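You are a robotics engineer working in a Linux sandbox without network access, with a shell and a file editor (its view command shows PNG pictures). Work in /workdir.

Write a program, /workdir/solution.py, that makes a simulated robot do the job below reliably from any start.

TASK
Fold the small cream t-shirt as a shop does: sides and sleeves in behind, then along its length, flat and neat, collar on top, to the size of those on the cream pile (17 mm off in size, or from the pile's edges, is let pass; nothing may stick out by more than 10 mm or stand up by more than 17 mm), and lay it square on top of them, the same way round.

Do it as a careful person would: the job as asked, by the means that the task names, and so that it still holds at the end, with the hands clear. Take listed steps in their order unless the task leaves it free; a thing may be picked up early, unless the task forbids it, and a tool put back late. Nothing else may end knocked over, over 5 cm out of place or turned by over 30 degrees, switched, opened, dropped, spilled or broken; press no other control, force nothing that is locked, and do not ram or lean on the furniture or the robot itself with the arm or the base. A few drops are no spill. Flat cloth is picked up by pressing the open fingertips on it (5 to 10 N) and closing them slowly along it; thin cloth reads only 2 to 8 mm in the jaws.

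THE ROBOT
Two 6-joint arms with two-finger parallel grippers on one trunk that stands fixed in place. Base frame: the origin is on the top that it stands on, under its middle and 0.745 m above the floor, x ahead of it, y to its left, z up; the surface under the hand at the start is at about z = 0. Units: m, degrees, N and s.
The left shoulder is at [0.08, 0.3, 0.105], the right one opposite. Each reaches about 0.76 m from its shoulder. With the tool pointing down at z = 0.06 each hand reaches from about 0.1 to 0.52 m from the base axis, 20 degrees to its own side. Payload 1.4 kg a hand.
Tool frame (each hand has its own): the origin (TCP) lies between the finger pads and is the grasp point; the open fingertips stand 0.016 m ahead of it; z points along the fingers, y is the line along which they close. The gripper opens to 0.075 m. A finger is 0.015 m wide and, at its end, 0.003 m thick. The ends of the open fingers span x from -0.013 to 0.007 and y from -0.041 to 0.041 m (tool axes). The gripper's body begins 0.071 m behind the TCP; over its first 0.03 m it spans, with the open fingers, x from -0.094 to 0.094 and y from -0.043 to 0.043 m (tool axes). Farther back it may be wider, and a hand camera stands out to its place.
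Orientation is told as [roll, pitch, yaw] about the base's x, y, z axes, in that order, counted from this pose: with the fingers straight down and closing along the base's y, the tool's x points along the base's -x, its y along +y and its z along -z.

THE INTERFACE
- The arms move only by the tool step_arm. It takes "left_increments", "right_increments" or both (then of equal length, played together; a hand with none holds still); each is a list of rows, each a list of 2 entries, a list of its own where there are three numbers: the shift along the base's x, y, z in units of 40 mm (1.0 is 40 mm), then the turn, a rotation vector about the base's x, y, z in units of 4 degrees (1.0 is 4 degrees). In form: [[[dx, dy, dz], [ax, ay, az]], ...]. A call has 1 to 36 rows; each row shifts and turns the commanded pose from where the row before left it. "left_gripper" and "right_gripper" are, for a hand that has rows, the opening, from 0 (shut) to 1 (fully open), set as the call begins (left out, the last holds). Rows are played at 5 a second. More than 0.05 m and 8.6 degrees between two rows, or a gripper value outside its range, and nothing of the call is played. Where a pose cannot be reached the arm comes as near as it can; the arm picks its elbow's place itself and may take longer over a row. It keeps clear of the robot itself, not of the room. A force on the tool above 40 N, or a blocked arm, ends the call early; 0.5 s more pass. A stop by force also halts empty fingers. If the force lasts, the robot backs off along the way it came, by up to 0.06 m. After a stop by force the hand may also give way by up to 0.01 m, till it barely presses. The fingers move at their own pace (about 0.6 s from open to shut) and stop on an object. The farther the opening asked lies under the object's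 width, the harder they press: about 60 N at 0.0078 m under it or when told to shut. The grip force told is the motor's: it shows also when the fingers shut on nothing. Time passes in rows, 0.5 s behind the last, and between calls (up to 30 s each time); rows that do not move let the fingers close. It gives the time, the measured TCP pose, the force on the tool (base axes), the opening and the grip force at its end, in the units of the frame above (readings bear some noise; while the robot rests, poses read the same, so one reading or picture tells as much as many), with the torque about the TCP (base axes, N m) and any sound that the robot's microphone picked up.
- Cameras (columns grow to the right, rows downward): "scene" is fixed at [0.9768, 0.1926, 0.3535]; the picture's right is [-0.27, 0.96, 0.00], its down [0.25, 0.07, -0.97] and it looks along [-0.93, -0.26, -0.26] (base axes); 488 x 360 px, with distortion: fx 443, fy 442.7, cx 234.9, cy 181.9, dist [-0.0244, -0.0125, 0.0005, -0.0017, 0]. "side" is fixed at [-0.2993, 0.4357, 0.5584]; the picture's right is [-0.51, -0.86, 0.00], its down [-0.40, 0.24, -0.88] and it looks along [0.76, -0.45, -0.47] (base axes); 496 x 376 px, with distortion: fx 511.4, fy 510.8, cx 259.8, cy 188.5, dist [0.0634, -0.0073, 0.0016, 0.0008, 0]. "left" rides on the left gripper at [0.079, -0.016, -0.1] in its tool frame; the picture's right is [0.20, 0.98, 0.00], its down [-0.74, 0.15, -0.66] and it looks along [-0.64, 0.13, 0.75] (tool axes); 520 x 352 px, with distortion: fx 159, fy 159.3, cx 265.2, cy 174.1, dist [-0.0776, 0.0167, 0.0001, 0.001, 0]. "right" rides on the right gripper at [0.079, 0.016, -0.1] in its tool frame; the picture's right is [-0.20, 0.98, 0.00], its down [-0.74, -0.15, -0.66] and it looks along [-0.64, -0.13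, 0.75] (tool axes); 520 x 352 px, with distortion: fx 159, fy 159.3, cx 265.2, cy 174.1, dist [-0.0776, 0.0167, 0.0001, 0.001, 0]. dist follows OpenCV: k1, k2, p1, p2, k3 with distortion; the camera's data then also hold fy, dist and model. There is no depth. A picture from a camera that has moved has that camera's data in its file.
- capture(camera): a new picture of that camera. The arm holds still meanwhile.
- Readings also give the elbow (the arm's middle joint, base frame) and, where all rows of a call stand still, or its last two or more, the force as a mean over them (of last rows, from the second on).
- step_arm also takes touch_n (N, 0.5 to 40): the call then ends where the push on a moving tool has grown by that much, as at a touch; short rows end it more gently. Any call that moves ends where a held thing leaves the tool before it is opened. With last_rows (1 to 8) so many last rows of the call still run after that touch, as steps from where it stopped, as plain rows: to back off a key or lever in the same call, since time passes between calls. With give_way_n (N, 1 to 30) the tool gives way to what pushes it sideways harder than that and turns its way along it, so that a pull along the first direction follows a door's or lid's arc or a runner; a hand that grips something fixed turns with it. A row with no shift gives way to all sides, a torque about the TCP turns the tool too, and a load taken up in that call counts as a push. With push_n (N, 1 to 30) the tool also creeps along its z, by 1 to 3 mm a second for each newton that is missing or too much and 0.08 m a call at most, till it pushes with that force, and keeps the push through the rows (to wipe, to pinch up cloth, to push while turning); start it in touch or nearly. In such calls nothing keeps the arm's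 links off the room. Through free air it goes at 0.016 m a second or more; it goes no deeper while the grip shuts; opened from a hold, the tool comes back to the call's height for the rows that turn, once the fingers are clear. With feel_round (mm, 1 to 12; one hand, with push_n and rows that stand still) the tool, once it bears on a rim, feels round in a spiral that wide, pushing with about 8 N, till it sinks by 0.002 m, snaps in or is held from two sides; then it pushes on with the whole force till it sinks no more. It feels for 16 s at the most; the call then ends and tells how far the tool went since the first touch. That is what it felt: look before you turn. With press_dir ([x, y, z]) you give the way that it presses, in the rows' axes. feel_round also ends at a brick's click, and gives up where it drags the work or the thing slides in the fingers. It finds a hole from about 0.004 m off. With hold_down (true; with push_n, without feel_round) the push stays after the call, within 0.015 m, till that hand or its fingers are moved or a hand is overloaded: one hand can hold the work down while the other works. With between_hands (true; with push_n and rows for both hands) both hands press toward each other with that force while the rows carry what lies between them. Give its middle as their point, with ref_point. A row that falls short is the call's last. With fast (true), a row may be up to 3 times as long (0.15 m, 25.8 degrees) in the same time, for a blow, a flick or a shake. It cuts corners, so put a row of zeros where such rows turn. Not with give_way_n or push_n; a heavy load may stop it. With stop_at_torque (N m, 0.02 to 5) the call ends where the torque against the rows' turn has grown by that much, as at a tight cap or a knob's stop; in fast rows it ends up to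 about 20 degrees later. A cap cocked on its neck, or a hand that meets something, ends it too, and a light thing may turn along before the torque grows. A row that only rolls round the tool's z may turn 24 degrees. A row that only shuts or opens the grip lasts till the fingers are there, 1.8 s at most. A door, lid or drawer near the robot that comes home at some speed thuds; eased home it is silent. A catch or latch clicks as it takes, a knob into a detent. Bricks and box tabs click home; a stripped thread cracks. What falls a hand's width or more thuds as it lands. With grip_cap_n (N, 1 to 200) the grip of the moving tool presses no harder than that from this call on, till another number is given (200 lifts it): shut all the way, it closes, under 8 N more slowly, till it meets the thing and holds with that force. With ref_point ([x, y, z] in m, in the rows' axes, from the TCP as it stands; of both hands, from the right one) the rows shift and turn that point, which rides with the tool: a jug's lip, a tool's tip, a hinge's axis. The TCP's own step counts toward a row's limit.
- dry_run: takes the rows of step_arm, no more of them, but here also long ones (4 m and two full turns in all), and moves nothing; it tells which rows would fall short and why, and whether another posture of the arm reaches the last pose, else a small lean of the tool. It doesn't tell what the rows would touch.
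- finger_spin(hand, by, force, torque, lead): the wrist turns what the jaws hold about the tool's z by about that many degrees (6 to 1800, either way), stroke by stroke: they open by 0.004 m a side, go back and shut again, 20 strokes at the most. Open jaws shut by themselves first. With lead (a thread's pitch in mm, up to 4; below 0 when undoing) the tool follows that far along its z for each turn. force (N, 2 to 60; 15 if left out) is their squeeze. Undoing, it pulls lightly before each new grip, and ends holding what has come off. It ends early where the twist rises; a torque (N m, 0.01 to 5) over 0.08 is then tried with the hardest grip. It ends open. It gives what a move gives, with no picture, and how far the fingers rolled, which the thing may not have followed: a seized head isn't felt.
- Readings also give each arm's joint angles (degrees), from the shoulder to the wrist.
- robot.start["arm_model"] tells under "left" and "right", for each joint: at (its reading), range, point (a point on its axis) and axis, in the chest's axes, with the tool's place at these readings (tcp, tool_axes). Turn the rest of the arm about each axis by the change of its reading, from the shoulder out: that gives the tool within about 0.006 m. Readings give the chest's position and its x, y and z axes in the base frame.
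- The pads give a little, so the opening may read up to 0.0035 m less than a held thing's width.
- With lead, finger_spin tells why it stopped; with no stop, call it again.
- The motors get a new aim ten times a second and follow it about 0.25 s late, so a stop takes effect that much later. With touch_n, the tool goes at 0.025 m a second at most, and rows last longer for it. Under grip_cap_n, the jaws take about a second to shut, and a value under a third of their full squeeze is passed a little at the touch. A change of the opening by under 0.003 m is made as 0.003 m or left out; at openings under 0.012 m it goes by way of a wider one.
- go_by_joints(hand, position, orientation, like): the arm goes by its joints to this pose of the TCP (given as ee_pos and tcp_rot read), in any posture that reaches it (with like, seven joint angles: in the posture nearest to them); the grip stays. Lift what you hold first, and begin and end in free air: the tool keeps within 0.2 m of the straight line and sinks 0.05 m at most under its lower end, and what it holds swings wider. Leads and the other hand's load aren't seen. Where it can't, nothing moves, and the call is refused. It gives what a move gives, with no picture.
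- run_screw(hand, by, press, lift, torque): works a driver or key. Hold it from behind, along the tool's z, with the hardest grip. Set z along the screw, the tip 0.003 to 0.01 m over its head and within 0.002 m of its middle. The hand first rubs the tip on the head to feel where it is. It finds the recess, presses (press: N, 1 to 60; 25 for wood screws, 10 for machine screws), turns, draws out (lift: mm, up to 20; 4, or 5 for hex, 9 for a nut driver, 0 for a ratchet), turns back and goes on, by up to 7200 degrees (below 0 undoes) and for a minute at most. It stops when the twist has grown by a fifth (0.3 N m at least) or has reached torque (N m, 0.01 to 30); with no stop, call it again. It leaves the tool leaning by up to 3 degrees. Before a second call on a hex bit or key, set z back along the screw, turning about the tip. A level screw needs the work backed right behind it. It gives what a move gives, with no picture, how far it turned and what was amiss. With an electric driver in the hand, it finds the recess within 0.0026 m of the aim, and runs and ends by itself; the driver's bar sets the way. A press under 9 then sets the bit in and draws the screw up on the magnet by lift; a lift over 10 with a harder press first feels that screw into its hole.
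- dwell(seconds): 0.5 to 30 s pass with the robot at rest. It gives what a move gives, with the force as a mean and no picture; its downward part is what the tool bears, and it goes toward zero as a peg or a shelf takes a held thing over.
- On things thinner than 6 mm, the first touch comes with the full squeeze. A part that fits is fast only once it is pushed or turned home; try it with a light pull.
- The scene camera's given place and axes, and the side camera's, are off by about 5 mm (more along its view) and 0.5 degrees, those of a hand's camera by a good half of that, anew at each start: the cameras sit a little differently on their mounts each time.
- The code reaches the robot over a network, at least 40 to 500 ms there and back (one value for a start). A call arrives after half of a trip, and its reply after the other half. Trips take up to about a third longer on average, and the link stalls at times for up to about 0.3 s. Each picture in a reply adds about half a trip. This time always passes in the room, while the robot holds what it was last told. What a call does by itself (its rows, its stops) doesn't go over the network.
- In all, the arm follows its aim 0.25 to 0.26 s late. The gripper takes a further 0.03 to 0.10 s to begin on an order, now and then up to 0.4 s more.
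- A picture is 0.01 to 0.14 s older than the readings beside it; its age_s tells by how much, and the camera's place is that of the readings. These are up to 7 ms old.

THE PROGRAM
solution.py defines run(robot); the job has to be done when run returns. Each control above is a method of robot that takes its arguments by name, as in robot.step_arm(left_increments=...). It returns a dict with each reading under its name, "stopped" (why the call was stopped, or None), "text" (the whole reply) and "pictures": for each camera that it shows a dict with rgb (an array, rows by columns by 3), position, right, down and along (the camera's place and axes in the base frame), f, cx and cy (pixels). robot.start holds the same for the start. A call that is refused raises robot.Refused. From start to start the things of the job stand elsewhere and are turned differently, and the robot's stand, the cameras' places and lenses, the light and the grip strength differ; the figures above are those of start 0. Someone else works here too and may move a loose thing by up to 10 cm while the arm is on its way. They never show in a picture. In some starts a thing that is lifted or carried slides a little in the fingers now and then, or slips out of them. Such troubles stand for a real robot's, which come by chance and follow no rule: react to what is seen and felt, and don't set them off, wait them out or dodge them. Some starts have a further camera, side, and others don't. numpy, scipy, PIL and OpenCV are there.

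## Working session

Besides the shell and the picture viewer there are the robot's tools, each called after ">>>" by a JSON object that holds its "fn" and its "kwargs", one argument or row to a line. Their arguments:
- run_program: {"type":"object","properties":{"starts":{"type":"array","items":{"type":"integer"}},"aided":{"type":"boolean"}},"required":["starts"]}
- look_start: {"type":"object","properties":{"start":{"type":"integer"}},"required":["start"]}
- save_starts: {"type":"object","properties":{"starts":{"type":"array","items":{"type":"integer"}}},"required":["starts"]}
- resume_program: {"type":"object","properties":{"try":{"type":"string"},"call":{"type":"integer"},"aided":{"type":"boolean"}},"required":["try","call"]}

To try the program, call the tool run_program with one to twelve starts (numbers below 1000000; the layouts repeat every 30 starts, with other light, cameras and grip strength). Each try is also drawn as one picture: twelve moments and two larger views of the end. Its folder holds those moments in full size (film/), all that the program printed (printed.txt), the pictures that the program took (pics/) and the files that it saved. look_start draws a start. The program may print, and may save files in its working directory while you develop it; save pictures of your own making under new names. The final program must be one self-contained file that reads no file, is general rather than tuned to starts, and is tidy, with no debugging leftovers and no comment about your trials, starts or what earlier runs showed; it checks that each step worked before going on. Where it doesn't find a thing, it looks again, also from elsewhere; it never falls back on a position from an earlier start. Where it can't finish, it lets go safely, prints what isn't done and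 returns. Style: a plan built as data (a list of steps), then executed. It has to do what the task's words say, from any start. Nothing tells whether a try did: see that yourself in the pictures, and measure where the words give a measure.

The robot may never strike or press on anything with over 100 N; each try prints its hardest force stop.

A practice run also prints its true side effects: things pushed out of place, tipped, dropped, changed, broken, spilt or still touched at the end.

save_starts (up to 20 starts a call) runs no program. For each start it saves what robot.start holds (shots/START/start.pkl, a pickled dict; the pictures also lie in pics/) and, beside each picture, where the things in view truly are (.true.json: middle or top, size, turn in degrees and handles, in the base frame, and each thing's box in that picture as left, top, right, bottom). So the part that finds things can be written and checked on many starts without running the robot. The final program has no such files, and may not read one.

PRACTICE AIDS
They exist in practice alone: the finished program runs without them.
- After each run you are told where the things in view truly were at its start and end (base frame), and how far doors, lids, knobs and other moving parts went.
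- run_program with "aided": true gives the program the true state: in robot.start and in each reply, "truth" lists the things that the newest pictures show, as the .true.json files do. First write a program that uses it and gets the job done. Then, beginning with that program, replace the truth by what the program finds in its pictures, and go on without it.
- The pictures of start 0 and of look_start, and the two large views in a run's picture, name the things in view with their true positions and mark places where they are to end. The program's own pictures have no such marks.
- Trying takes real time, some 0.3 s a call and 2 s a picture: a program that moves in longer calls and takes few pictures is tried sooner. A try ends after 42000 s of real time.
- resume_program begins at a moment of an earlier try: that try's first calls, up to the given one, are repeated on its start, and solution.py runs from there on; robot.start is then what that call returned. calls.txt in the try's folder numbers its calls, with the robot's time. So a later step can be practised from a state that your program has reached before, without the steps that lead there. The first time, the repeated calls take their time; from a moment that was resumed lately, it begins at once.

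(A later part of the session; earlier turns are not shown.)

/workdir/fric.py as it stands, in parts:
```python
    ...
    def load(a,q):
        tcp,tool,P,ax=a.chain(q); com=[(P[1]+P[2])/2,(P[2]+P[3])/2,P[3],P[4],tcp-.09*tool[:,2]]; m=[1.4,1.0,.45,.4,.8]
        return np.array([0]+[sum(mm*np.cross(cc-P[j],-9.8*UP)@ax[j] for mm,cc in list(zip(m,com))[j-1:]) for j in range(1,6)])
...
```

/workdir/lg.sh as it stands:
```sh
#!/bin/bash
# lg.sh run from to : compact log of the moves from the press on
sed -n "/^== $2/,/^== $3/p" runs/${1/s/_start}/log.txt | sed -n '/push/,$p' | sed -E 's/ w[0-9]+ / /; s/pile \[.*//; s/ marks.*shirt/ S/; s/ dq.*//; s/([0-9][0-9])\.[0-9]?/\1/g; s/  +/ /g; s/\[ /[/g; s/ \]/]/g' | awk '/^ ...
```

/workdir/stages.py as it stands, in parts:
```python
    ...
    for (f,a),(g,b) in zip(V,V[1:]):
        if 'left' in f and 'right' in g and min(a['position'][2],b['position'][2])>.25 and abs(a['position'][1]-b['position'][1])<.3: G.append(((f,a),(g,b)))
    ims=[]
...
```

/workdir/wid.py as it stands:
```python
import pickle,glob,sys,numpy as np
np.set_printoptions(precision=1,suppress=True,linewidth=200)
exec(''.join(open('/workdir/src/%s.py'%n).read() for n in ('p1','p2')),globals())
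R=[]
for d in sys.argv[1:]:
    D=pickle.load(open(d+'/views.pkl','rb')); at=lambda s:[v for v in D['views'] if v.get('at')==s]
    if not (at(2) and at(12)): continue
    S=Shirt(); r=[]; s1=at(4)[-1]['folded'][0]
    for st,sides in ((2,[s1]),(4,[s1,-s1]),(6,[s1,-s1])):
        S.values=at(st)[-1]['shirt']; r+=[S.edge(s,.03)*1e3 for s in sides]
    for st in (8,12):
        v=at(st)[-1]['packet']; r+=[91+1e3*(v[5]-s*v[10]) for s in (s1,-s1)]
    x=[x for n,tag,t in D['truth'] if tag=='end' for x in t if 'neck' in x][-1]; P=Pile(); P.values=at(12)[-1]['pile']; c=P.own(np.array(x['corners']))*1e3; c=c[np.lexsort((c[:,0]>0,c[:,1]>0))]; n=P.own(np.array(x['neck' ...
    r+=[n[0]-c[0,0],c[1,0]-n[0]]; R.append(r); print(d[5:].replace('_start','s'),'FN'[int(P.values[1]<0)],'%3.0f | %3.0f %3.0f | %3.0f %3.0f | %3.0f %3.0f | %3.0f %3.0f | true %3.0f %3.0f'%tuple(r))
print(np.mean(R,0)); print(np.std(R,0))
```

View /workdir/v/e.jpg

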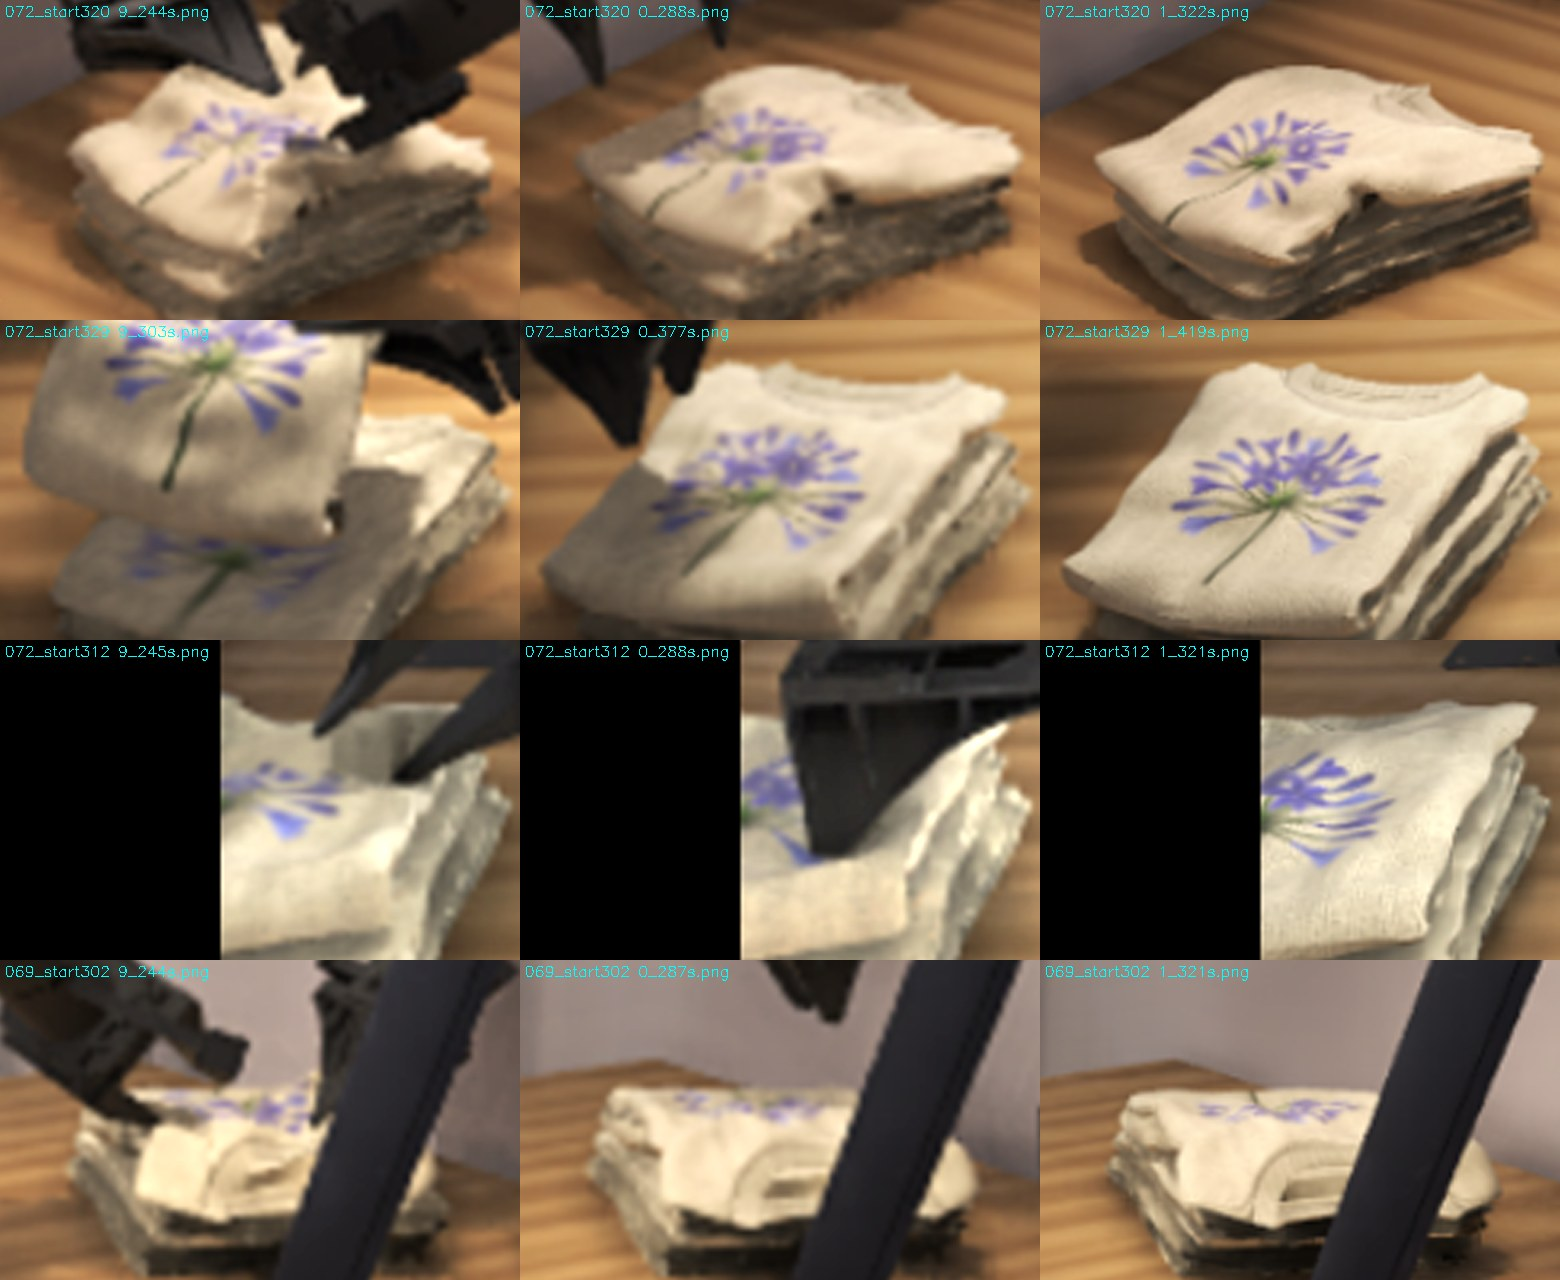

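```bash
cd /workdir && export OMP_NUM_THREADS=1 OPENBLAS_NUM_THREADS=1 && python - <<'EOF'
import pickle
D=pickle.load(open('runs/070_start308/views.pkl','rb'))
for x in D['truth'][-1][2]:
    if 'shirt' in x['name']: print({k:v for k,v in x.items()})
EOF
python wid.py runs/06[3-7]* runs/070* 2>&1 | tail -60
```

```text
{'name': 'small cream t-shirt', 'centre': [0.282, 0.35, 0.055], 'corners': [[0.394, 0.258, 0.052], [0.39, 0.436, 0.044], [0.189, 0.435, 0.058], [0.181, 0.276, 0.053]], 'top_z': 0.077, 'own_corners': [[0.313, 0.354, 0.054], [0.293, 0.304, 0.054], [0.342, 0.372, 0.059], [0.347, 0.303, 0.049]], 'lies_open': 0.27, 'neck': [0.396, 0.348, 0.043]}
{'name': 'folded cream t-shirt', 'centre': [0.303, 0.349, 0.031], 'size': [0.189, 0.229, 0.021], 'yaw': -94.0, 'tilt': 0, 'foot_top_z': [0.021, 0.042]}
{'name': 'folded cream t-shirt', 'centre': [0.302, 0.337, 0.01], 'size': [0.189, 0.229, 0.021], 'yaw': -96.0, 'tilt': 0, 'foot_top_z': [-0.002, 0.022]}
065s180 N  99 |  99  88 |  96  88 |  97  95 | 101  98 | true  96  88
065s181 F  89 |  90  87 |  88  84 |  95  91 |  99  93 | true  99  74
065s182 N  90 |  83  97 |  81  97 |  85 100 |  89 106 | true  81 104
065s190 F  89 |  84  91 |  87  89 |  93  94 |  98  93 | true  99  89
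065s191 F  94 |  84  89 |  85  88 |  91  94 |  96  97 | true  90  89
065s192 N  95 |  93  90 |  91  88 |  98  92 |  95  93 | true  92  92
065s195 N  93 |  87  93 |  85  92 |  88  98 |  90 101 | true  81  88
065s197 F  88 |  85  88 |  82  88 |  87  92 |  93  97 | true  87  94
065s199 F  92 |  88  91 |  86  90 | 105  93 | 106  92 | true 118  87
065s200 N  94 |  91  92 |  90  93 |  99  96 | 102  98 | true  99  96
065s208 F  96 |  92  90 |  92  89 | 103  92 | 108  90 | true 111  91
065s209 N  93 |  94  86 |  94  87 |  95  90 | 104 103 | true 100  89
066s210 N  92 |  93  87 |  90  87 |  92  97 |  97  97 | true  81  89
066s212 N  93 |  95  91 |  95  91 |  94  92 |  95  99 | true  97  88
066s222 N  95 |  89  93 |  88  93 |  92  97 |  87  98 | true  89  94
066s225 N  96 |  89  96 |  87  97 |  95 100 |  95 102 | true  90  97
066s230 N  91 |  87  93 |  84  95 |  94  97 |  99  98 | true  98  89
066s239 N  95 |  89  96 |  87  96 |  93  95 |  92 102 | true  97  91
066s240 N  92 | 103  89 | 101  89 |  95  92 |  96  96 | true 100  92
066s242 N  96 |  92  92 |  91  93 |  95  99 |  95  99 | true  90 102
066s255 N  95 |  91  93 |  91  92 |  93 101 |  92 102 | true  99  98
067s270 N  95 |  93  98 |  90 105 |  97 103 |  93 101 | true 105  58
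067s272 N  91 |  87  96 |  89  96 |  94  96 |  96  97 | true  81  89
067s273 F  88 |  85  89 |  84  86 |  96  94 | 100  89 | true  99  82
067s274 F  93 |  90  92 |  91  89 | 103  92 | 104  93 | true 100  90
067s282 N  97 |  95  88 |  92  88 | 100  92 | 106  98 | true 102  90
067s285 N  96 |  92  89 |  91  92 |  93  96 |  96  97 | true  99  92
067s290 N  92 |  85  94 |  83  97 |  84  94 |  89  99 | true  72  85
067s299 N 100 |  99  88 |  98  89 | 101  92 | 103  94 | true 108  89
070s302 N  93 |  87  91 |  85  92 |  92  94 |  96  93 | true  90  87
070s308 F  90 |  86  91 |  87  92 |  97  90 |  97  92 | true  87  90
070s316 F  89 |  82  94 |  81  94 |  92  95 |  98  93 | true 104  86
[93.2 90.  91.3 88.8 91.4 94.6 94.9 97.  96.8 95.  89.2]
[2.9 4.8 3.1 4.7 4.2 4.7 3.2 5.2 4.  9.6 7.8]
```

```bash
cd /workdir && cat > land.py <<'EOF'
# land.py out run cam -> the landing, cropped round the pile
import sys,glob,cv2,numpy as np,pickle
d='runs/'+sys.argv[2].replace('s','_start'); D=pickle.load(open(d+'/views.pkl','rb')); ims=[]
P=[v for v in D['views']][-1]['pile']; c=np.r_[P[:2],.075]
for cam in sys.argv[3:]:
    p=D['cams'][cam]; l=(c-p['position'])@np.array([p['right'],p['down'],p['along']]).T; x,y=l[:2]/l[2]*p['f']+[p['cx'],p['cy']]; s=400/(.36*p['f']/l[2])
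    fs=[f for f in sorted(glob.glob(d+'/s*_%s.jpg'%cam)) if any(t in f for t in('held','gone','end'))][-8:]
    for f in fs:
        im=cv2.warpAffine(cv2.imread(f),np.array([[s,0,200-s*x],[0,s,140-s*y]],float),(400,280),flags=cv2.INTER_CUBIC); im=np.clip((im/np.percentile(im,98))**.8*240,0,255).astype(np.uint8); cv2.putText(im,f.split('/')[-1][:-4],(4,16),0,.5,(255,255,0),1); ims.append(im)
while len(ims)%4: ims.append(0*ims[0])
cv2.imwrite(sys.argv[1],np.vstack([np.hstack(ims[i:i+4]) for i in range(0,len(ims),4)]),[1,88])
EOF
python land.py v/e.jpg 067s290 scene side; python land.py v/e2.jpg 067s270 scene; ./lg.sh 067s290 10 11 | cut -c1-210 | tail -42
```

```text
t236 n8 push=3.0 tips [513 191 30] [534 19 31] gap [59 59] Fz 4.9 2.8 
t238 n9 push=3.0 tips [524 158 30] [533 52 29] gap [59 59] Fz 3.6 3.7 
t239 n3 push=3.0 tips [527 142 31] [532 66 29] gap [59 59] Fz 6.2 5.3 
t241 n3 push=3.0 tips [527 145 31] [530 70 29] gap [59 59] Fz 1.2 5.3 
t242 n3 open=0.036 tips [525 149 21] [527 63 19] gap [35 35] Fz 1.4 2.4 
t243 n3 open=0.018 tips [522 149 15] [524 61 10] gap [16 16] Fz 1.2 1.7 
t244 n3 open=0.0 tips [520 150 13] [522 61 9.9] gap [9.1 8.6] Fz 1.4 2.9 
t245 n3 tips [521 147 12] [521 63 10] gap [9.1 8.6] Fz 1.7 3.2 
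t247 n3 tips [520 147 14] [522 62 13] gap [9.1 8.6] Fz -0.3 0.9 
t249 n9 tips [521 140 125] [517 62 114] gap [9.1 8.6] Fz -2.3 0.1  miss [0. -1. -4.8] [0.8 -2.8 -12]
t253 n14 tips [432 -63 175] [403 -132 181] gap [9.1 8.6] Fz -1.1 0.6  miss [-0.4 1.6 3.4] [1.3 1.8 8.5]
 fit81 r [95] tip own [-210 -178] z182 S [536 108 11] [0. -93 -0.7 -4.3 14 0.2 -1.4 -5.7] 
t256 n9 tips [504 -169 166] [466 -238 168] gap [9.1 8.4] Fz -1.2 -1.2  miss [2.6 -2. 4.] [0.1 -3. 1.7]
t258 n6 tips [482 -165 100] [446 -234 108] gap [9.1 8.4] Fz -1.0 0.4  miss [-2. 0. -15] [0.3 -2.6 -7.4]
t261 n9 tips [436 -151 75] [399 -217 75] gap [9.1 8.4] Fz -0.3 -0.1  miss [-3.8 2. 3.3] [-2.9 1.2 3.2]
t263 n6 tips [469 -158 78] [429 -225 70] gap [9.1 8.4] Fz -0.6 0.6  miss [1.9 2. 13] [0.1 1.2 5.1]
t264 n4 tips [468 -161 69] [431 -227 65] gap [9.1 8.4] Fz 1.0 1.2  miss [1.3 -0.6 4.8] [1.8 -0.9 0.8]
t266 n3 open=0.038 tips [468 -161 66] [431 -227 65] gap [38 8.4] Fz 0.1 0.4 
t268 n7 tips [489 -104 118] [431 -227 65] gap [38 8.4] Fz -1.7 0.6  miss [5.4 -0. -12] [-0.1 0.2 0.2]
t271 n8 tips [461 -159 98] [431 -227 65] gap [38 8.4] Fz 0.8 -0.3  miss [-7.3 1.4 8.4] [0. 0. 0.]
t273 n9 push=3.0 tips [465 -162 81] [431 -227 65] gap [38 8.4] Fz 1.1 0.5 
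t274 n3 open=0.038 tips [465 -162 80] [433 -228 66] gap [38 38] Fz 1.4 0.5 
t276 n7 tips [465 -162 80] [417 -284 125] gap [38 38] Fz 1.8 -0.6  miss [0. 0. 0.] [0.1 -0.4 -4.7]
t278 n3 tips [464 -161 81] [415 -285 126] gap [38 38] Fz 0.3 -0.5 
t280 n5 tips [471 -160 127] [418 -286 126] gap [38 38] Fz -1.6 0.7  miss [2.4 1. -2.5] [2.7 -1.1 -0.6]
== 11 press it flat call 199
```

View /workdir/v/e.jpg

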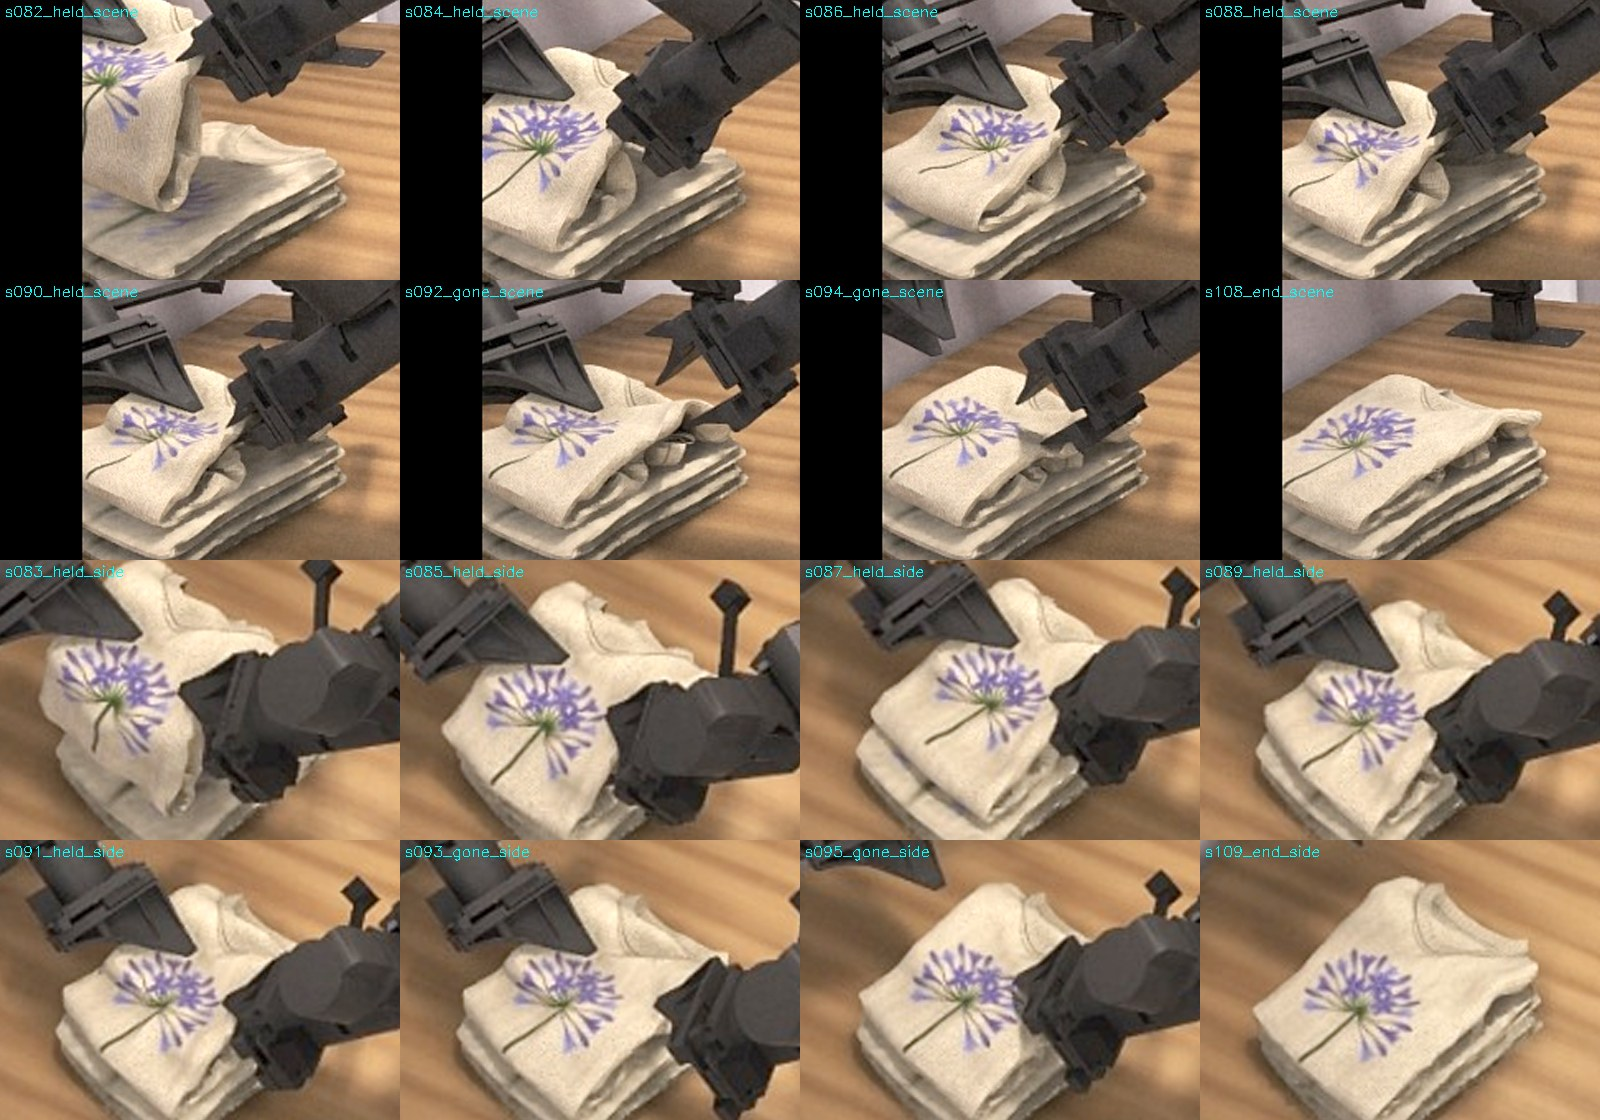

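```bash
cd /workdir && export OMP_NUM_THREADS=1 OPENBLAS_NUM_THREADS=1 && cat hem.py; grep -n "LENGTH" src/p2.py | head -3; python hem.py runs/06[5-7]* runs/070* 2>&1 | tail -40
```

```text
import pickle,glob,sys,numpy as np
for d in sys.argv[1:]:
    D=pickle.load(open(d+'/views.pkl','rb')); out=d[5:].replace('_start','s')
    V=[v for v in D['views'] if v.get('at')==8]
    if not V: continue
    n8=V[-1]['n']; a8=V[-1]['packet'][2]; ae=D['views'][-1]['pile'][2]
    V6=[v for v in D['views'] if v.get('at')==6]; V4=[v for v in D['views'] if v.get('at')==4]
    L=[(V4[-1]['n'],'fold',V4[-1]['shirt'][2]),(V6[-1]['n'],'fold',V6[-1]['shirt'][2])] if V4 else []
    for n0,want,a in L+[(n8,'fold',a8),(0,'end',ae)]:
        X=[x for n,tag,t in D['truth'] if tag==want and n>n0 for x in t if 'neck' in x]
        if not X: continue
        x=X[0]; al=np.array([np.cos(a),np.sin(a),0]); M=np.array([np.cross([0,0,1],al),al,[0,0,1]]); c=(np.array(x['own_corners'])-x['neck'])@M.T*1e3
        out+=' | t%2.0f'%(x['top_z']*1e3-42*(want=='end'))+''.join(' %3.0f,%3.0f,%2.0f'%tuple(p) for p in c[:2+2*(want=='end')])
    print(out)
144:    LENGTH, HALF_BODY, HALF_SPAN = 0.434, 0.1664, 0.256
146:                        (HALF_SPAN, 0.095), (0.202, 0.184), (0.166, 0.17), (HALF_BODY, LENGTH), (0, LENGTH)])
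166:        share = along / self.LENGTH
065s180 | t28 -21,422, 0  59,424, 0 | t35 -19,262, 2  70,256, 2 | t37 -21, 57, 4  74, 52, 2 | t42 -22, 48, 7  78, 52,11 -37, 66,21  39, 55, 8
065s181 | t25 -15,425, 0  29,415, 0 | t44 -23,255, 2  26,259, 1 | t39 -24, 61, 3  32, 65, 1 | t31 -30, 57, 3  21, 64, 5 -66, 65,11  51, 72,10
065s182 | t28  -8,427, 0   6,414, 0 | t36  -5,262, 4  29,254, 2 | t38   6, 75, 9  41, 80,11 | t41   4, 69, 5  46, 72, 9 -41, 54,11  74, 68, 8
065s190 | t24  -3,422, 0  10,418, 0 | t37  -7,262, 5   6,258, 1 | t37  -7, 77,16  18, 81,16 | t31 -15, 68,15   7, 78,14 -64, 53,17  47, 54,12
065s191 | t24   6,420, 0  20,418, 0 | t37   8,259, 3  34,260, 1 | t39   7, 89,11  41, 62, 1 | t30   2, 76,11  39, 63, 1 -64, 61, 9  51, 54, 0
065s192 | t24 -45,427, 0  23,411, 0 | t34 -52,250, 0  23,262, 9 | t37 -46, 71, 6  32,102,12 | t35 -44, 47, 7  38, 85,10 -44, 49,14  44, 56, 6
065s195 | t26 -12,423, 0  12,419, 0 | t43 -34,257, 0  17,259, 2 | t42 -18, 65, 0  33, 71, 4 | t40 -27, 63, 0  23, 63, 3 -37, 59, 6  63, 59, 0
065s197 | t27   8,420, 0  24,414, 0 | t42   6,265, 2  14,270, 6 | t42   9, 79, 5  27, 87, 5 | t33   2, 73, 5  20, 83, 8 -44, 63, 9  42, 74, 0
065s199 | t24  10,419, 0  37,413, 0 | t41  10,267, 6  23,258, 1 | t44  -9, 74,18   6, 88,23 | t36 -16, 70,14   3, 75,13 -63, 55,10  18, 37, 0
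065s200 | t26  -4,419, 0  23,416, 0 | t40 -22,267,-1  22,253, 2 | t37 -14, 67, 7  29, 57, 2 | t41 -26, 61, 4  30, 57, 2 -55, 55,13  44, 46, 0
065s208 | t35  -0,419, 0  37,417,-1 | t36  -9,263, 3  36,257, 5 | t40 -17, 70, 4  31, 74, 5 | t31 -28, 58, 5  23, 71, 6 -62, 61,13  18, 58, 0
065s209 | t25  -1,420, 0  22,419, 0 | t44 -19,253, 0  15,252, 2 | t41 -20, 73, 4  14, 60, 2 | t38 -30, 62, 2   3, 54, 3 -67, 65,13  43, 49, 4
066s210 | t29  -3,420, 0  29,421, 0 | t38  -4,276, 5  36,279, 7 | t34  -9, 74, 3  44, 72, 2 | t48 -25, 68, 3  39, 70, 3 -48, 50,11  50, 58, 0
066s212 | t24  -3,418, 0   3,416, 1 | t36 -10,269, 1   9,253, 2 | t46   2, 81, 5  22, 68, 1 | t42  -5, 65, 6  28, 60, 0 -55, 56, 5  54, 53, 3
066s222 | t26  -1,421, 0   6,417, 0 | t34 -12,248, 3  14,261, 2 | t39  -3, 69,13  25, 68, 9 | t36  -2, 67,11  27, 61, 8 -20, 75,20  63, 49, 3
066s225 | t25 -13,421, 0  -1,418, 0 | t45 -10,264, 3  14,283, 4 | t38  -4, 51, 1  44, 72, 6 | t46 -22, 39, 4  45, 60, 3 -51, 41,21  53, 50, 3
066s230 | t33 -10,424, 0   9,414, 0 | t36  -8,265, 0  24,279, 3 | t40  -7, 51, 5  33, 84,17 | t42 -15, 42, 4  30, 69,12 -34, 44,15  54, 52,11
066s239 | t26  -5,422, 0   6,412, 5 | t33 -21,270, 0  13,262, 1 | t45 -19, 92,10  22, 75, 1 | t44 -19, 78,15  22, 67, 1 -40, 57, 7  51, 61, 4
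066s240 | t24 -19,420, 0  10,418,-1 | t35 -41,261, 2  13,258, 5 | t39 -41, 58, 2  32, 56, 2 | t34 -46, 53, 4  33, 55, 2 -37, 51,10  42, 63, 7
066s242 | t26  -4,421, 0  27,420, 0 | t38 -13,260, 0  27,260, 2 | t37 -15, 79, 4  33, 76, 8 | t37 -16, 67, 4  33, 68, 7  -4, 69,10  58, 53, 4
066s255 | t26 -13,425, 0  -2,417, 0 | t41 -31,270, 0  18,269, 3 | t40 -15, 68, 2  36, 69, 2 | t38 -16, 53, 5  29, 62, 1 -42, 41,16  57, 59, 0
067s270 | t39  13,416, 0  47,386, 0 | t49   0,302, 1  39,290, 0 | t56  17,112,13  57,116,13 | t59  60,100, 4  61,114,22 -29, 76, 4  34, 58, 0
067s272 | t29  -5,423, 0  14,418,-1 | t48 -29,267, 0  19,253, 2 | t41 -20, 58, 4  27, 86,19 | t38 -18, 43, 5  33, 70,13 -25, 62,11  63, 48,13
067s273 | t24  -5,423, 0  17,417, 0 | t35 -22,262, 2  20,268, 6 | t36 -24, 58,13  32,101,10 | t35 -40, 58,11  22, 96,13 -65, 50,20  35, 45, 3
067s274 | t25 -18,421, 0  18,418, 0 | t36 -24,255, 2  35,250, 2 | t42 -38, 92,14  24, 64, 5 | t35 -40, 80,13  24, 56, 5 -51, 65,13  28, 49, 3
067s282 | t24 -23,420, 0  23,421, 0 | t37 -19,270, 1  38,260, 6 | t33 -34, 52, 4  36, 64, 8 | t32 -40, 48, 7  40, 52, 9 -55, 63,14  41, 43,13
067s285 | t28 -18,420, 0   5,422, 0 | t38 -30,263, 8  22,263, 6 | t39 -28, 52, 4  38, 50, 3 | t35 -47, 40, 8  37, 43, 3 -61, 50,23  50, 63,15
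067s290 | t33   4,421, 0   3,413, 6 | t43 -11,267, 0  19,279, 6 | t42  -1, 73, 8  47, 79, 7 | t38 -10, 58, 6  39, 65, 9 -48, 40,24  72, 51, 5
067s299 | t25 -10,423, 0   1,416, 0 | t32 -19,271, 5  -1,263, 2 | t46 -18, 81, 8  14, 71, 2 | t34 -20, 70, 8  19, 58, 2 -61, 54,10  40, 53, 6
070s302 | t24  -1,420, 0  14,419, 0 | t45  -8,283, 0  34,260, 2 | t38  -2, 75, 7  38, 70, 3 | t34 -13, 62, 5  34, 61, 5 -60, 54,13  52, 53, 5
070s308 | t26   4,420, 0  27,413,-1 | t36   3,266, 6  27,270, 6 | t38  -6, 87,11  50,107, 8 | t35  -1, 83,11  50,100,11 -21, 55,16  48, 46, 6
070s316 | t25   1,423, 0  17,415, 0 | t41  -4,235, 0  22,274,-1 | t45 -10, 60, 1  24, 78, 2 | t35 -26, 57, 0  20, 60, 4 -48, 55,14  45, 50, 0
```

```bash
cd /workdir && export OMP_NUM_THREADS=1 OPENBLAS_NUM_THREADS=1 && cat hem2.py; cat > hem3.py <<'EOF'
import pickle,glob,sys,numpy as np
R=[]
for d in sys.argv[1:]:
    try: D=pickle.load(open(d+'/views.pkl','rb'))
    except Exception: continue
    at=lambda s:[v for v in D['views'] if v.get('at')==s]
    if not (at(4) and at(6) and at(8)): continue
    T=[(n,tag,x) for n,tag,t in D['truth'] for x in t if 'neck' in x]
    if not T: continue
    try: X=[[x for n,tag,x in T if n>at(s)[-1]['n'] and tag=='fold'][0] for s in (4,6,8)]
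    except IndexError: continue
    a=at(6)[-1]['shirt'][2]; al=np.array([np.cos(a),np.sin(a),0]); o=np.array(X[1]['neck'])@al; r=[]
    for x in X:
        r+=[(np.array(x['neck'])@al-o)*1e3,(np.sort(np.array(x['corners'])@al)[2:].mean()-o)*1e3,((np.array(x['own_corners'])[:2]@al).mean()-o)*1e3]
    r+=[2*r[4]-r[3]-r[5],2*r[7]-r[6]-r[8],r[8]-r[5],X[2]['top_z']*1e3,T[-1][2]['top_z']*1e3-42]
    R.append(r); print(d[5:].replace('_start','s'),'FN'[int(al[0]>0)],'%4.0f %4.0f %4.0f | %4.0f %4.0f %4.0f | %4.0f %4.0f %4.0f | len %3.0f %3.0f hem moved %3.0f top %2.0f %2.0f'%tuple(r))
np.set_printoptions(precision=2,suppress=True,linewidth=200); print(np.mean(R,0)); print(np.std(R,0)); print(np.corrcoef(np.array(R).T)[-2:])
EOF
python hem3.py runs/06[5-7]* runs/070*
```

```text
# hem2.py runs -> along the strip, from the neck's place before the tuck: neck, hem corners, fold after the tuck and after the half fold
import pickle,sys,numpy as np
for d in sys.argv[1:]:
    D=pickle.load(open(d+'/views.pkl','rb')); T=[(n,x) for n,tag,t in D['truth'] for x in t if 'neck' in x and tag=='fold']; F=[t[1] for t,p in zip(T,[(-9,)]+T) if t[0]!=p[0]+1]
    if len(F)<4: continue
    N=np.array(F[1]['neck']); al=np.mean(F[1]['own_corners'][:2],0)-N; al/=np.linalg.norm(al); f=lambda p:(np.array(p)-N)@al*1e3; out=d[5:].replace('_start','s')+' x%.0f'%(N[0]*1e3)
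    for x in F[1:4]: out+=' | N%.0f H%.0f,%.0f F%.0f'%(f(x['neck']),*f(x['own_corners'][:2]),np.sort(f(x['corners']))[2:].mean())
    print(out,'top%.0f y%.0f'%(x['top_z']*1e3,x['centre'][1]*1e3))
065s180 N  -66  354  356 |    0  328  259 |  258  477  313 | len 397 383 hem moved  54 top 37 42
065s181 F  -57  362  363 |    0  330  257 |  249  471  312 | len 404 382 hem moved  55 top 39 31
065s182 N  -68  358  353 |    0  333  258 |  259  480  337 | len 407 363 hem moved  79 top 38 41
065s190 F  -61  360  358 |    0  334  260 |  252  467  331 | len 408 351 hem moved  72 top 37 31
065s191 F  -57  363  362 |    0  333  259 |  253  477  330 | len 406 371 hem moved  71 top 39 30
065s192 N  -64  357  355 |    0  328  256 |  259  478  345 | len 401 353 hem moved  88 top 37 35
065s195 N  -71  352  350 |    0  332  258 |  258  476  326 | len 407 369 hem moved  68 top 42 40
065s197 F  -62  358  355 |    0  325  268 |  246  474  329 | len 383 372 hem moved  62 top 42 33
065s199 F  -60  363  356 |    0  329  262 |  264  466  345 | len 395 323 hem moved  83 top 44 36
065s200 N  -68  347  348 |    0  324  260 |  259  470  321 | len 388 360 hem moved  61 top 37 41
065s208 F  -57  360  360 |    0  332  260 |  251  473  323 | len 405 373 hem moved  63 top 40 31
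065s209 N  -68  355  351 |    0  334  253 |  261  477  328 | len 416 366 hem moved  75 top 41 38
066s210 N  -60  360  360 |    0  338  277 |  249  479  322 | len 398 388 hem moved  45 top 34 48
066s212 N  -62  358  356 |    0  329  261 |  256  480  330 | len 398 374 hem moved  68 top 46 42
066s222 N  -70  353  349 |    0  326  255 |  267  476  335 | len 398 351 hem moved  80 top 39 36
066s225 N  -64  358  355 |    0  328  273 |  267  484  329 | len 383 373 hem moved  55 top 38 46
066s230 N  -64  359  355 |    0  341  272 |  259  474  326 | len 410 364 hem moved  54 top 40 42
066s239 N  -63  359  352 |    0  335  266 |  260  479  343 | len 403 354 hem moved  77 top 45 44
066s240 N  -65  354  353 |    0  331  260 |  259  478  316 | len 402 380 hem moved  57 top 39 34
066s242 N  -65  357  356 |    0  331  260 |  255  476  332 | len 402 364 hem moved  72 top 37 37
066s255 N  -67  358  354 |    0  335  270 |  257  483  325 | len 401 384 hem moved  56 top 40 38
067s270 N  -63  363  336 |    0  338  296 |  257  479  371 | len 380 330 hem moved  75 top 56 59
067s272 N  -65  355  355 |    0  336  260 |  261  476  333 | len 412 358 hem moved  72 top 41 38
067s273 F  -58  364  361 |    0  337  265 |  254  463  333 | len 408 339 hem moved  68 top 36 35
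067s274 F  -58  361  362 |    0  332  252 |  252  471  330 | len 411 360 hem moved  78 top 42 35
067s282 N  -58  364  363 |    0  331  265 |  251  472  309 | len 396 384 hem moved  43 top 33 32
067s285 N  -63  360  358 |    0  333  263 |  258  477  309 | len 403 386 hem moved  46 top 39 35
067s290 N  -61  360  356 |    0  338  273 |  262  484  336 | len 403 370 hem moved  62 top 42 38
067s299 N  -62  358  356 |    0  337  267 |  264  481  340 | len 407 357 hem moved  73 top 46 34
070s302 N  -63  358  357 |    0  328  271 |  255  476  326 | len 385 370 hem moved  55 top 38 34
070s308 F  -58  361  358 |    0  336  268 |  253  468  349 | len 405 334 hem moved  81 top 38 35
070s316 F  -65  355  354 |    0  312  254 |  249  466  318 | len 370 365 hem moved  64 top 45 35
[-62.93 358.24 355.36   0.   331.73 263.73 256.65 475.27 329.74 399.72 364.15  66.01  40.22  37.69]
[ 3.85  3.71  5.08  0.    5.36  8.56  5.28  5.27 12.52 10.29 16.07 11.55  4.25  5.84]
[[-0.08  0.09 -0.6    nan  0.04  0.37  0.17  0.17  0.59 -0.26 -0.4   0.36  1.    0.45]
 [-0.34 -0.09 -0.68   nan  0.25  0.66  0.27  0.42  0.44 -0.29 -0.16 -0.01  0.45  1.  ]]
numpy/lib/_function_base_impl.py:3065: RuntimeWarning: invalid value encountered in divide
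  c /= stddev[:, None]
numpy/lib/_function_base_impl.py:3066: RuntimeWarning: invalid value encountered in divide
  c /= stddev[None, :]
```

```bash
cd /workdir && export OMP_NUM_THREADS=1 OPENBLAS_NUM_THREADS=1 && cat > prof2.py <<'EOF'
# prof2.py out runs -> the packet's side after the half fold and in the air, from the fixed cameras
import sys,glob,cv2,numpy as np,pickle
rows=[]
for run in sys.argv[2:]:
    d='runs/'+run.replace('s','_start'); D=pickle.load(open(d+'/views.pkl','rb')); at=lambda s:[v for v in D['views'] if v.get('at')==s]; ims=[]
    T={n:x for n,tag,t in D['truth'] for x in t if 'neck' in x}
    fs=[f for f in sorted(glob.glob(d+'/s*_scene.jpg')) if int(f.split('/')[-1][1:4])>at(6)[-1]['n'] and int(f.split('/')[-1][1:4]) in T]
    fs=[f for f in fs if 'fold' in f][:2]+[f for f in fs if 'held' in f][:2]
    for f in fs:
        c=np.array(T[int(f.split('/')[-1][1:4])]['centre']); p=D['cams']['scene']; l=(c-p['position'])@np.array([p['right'],p['down'],p['along']]).T; x,y=l[:2]/l[2]*p['f']+[p['cx'],p['cy']]; s=400/(.33*p['f']/l[2])
        im=cv2.warpAffine(cv2.imread(f),np.array([[s,0,200-s*x],[0,s,110-s*y]],float),(400,220),flags=cv2.INTER_CUBIC); im=np.clip((im/np.percentile(im,98))**.7*240,0,255).astype(np.uint8); cv2.putText(im,run+' '+f.split('/')[-1][:9],(4,16),0,.5,(255,255,0),1); ims.append(im)
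    while len(ims)<4: ims.append(0*ims[0])
    rows.append(np.hstack(ims))
cv2.imwrite(sys.argv[1],np.vstack(rows),[1,88])
EOF
python - <<'EOF'
import pickle,glob,numpy as np
for d in sorted(glob.glob('runs/06[5-7]*')+glob.glob('runs/070*')):
    D=pickle.load(open(d+'/views.pkl','rb')); p=D['cams']['scene']; print(d[5:],np.round(p['position'],2),end=' ; ')
EOF
```

```text
065_start180 [0.92 0.28 0.44] ; 065_start181 [1.03 0.08 0.35] ; 065_start182 [0.96 0.08 0.44] ; 065_start190 [1.   0.19 0.31] ; 065_start191 [0.99 0.   0.43] ; 065_start192 [ 0.92 -0.31  0.37] ; 065_start195 [ 1.26 -0.29  0.55] ; 065_start197 [ 0.03 -0.72  0.3 ] ; 065_start199 [ 1.01 -0.14  0.38] ; 065_start200 [0.96 0.14 0.45] ; 065_start208 [-0.38 -0.42  0.37] ; 065_start209 [-0.41  0.43  0.35] ; 066_start210 [ 1.01 -0.01  0.29] ; 066_start212 [-0.31  0.57  0.41] ; 066_start222 [0.96 0.22 0.35] ; 066_start225 [-0.45  0.43  0.39] ; 066_start230 [0.93 0.34 0.31] ; 066_start239 [0.99 0.16 0.35] ; 066_start240 [1.29 0.04 0.6 ] ; 066_start242 [-0.45  0.44  0.34] ; 066_start255 [0.92 0.28 0.4 ] ; 067_start270 [ 1.33 -0.2   0.39] ; 067_start272 [ 0.96 -0.11  0.43] ; 067_start273 [ 1.02 -0.17  0.3 ] ; 067_start274 [ 1.02 -0.03  0.38] ; 067_start282 [ 0.99 -0.04  0.32] ; 067_start285 [1.23 0.45 0.45] ; 067_start290 [0.97 0.19 0.38] ; 067_start299 [0.96 0.17 0.43] ; 070_start302 [-0.44  0.45  0.36] ; 070_start308 [ 0.95 -0.19  0.46] ; 070_start316 [ 1.03 -0.15  0.31] ; 
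```

```bash
cd /workdir && export OMP_NUM_THREADS=1 OPENBLAS_NUM_THREADS=1 && python prof2.py v/e.jpg 065s197 065s208 066s212 066s230 066s222 066s239
```

```text
(no output)
```

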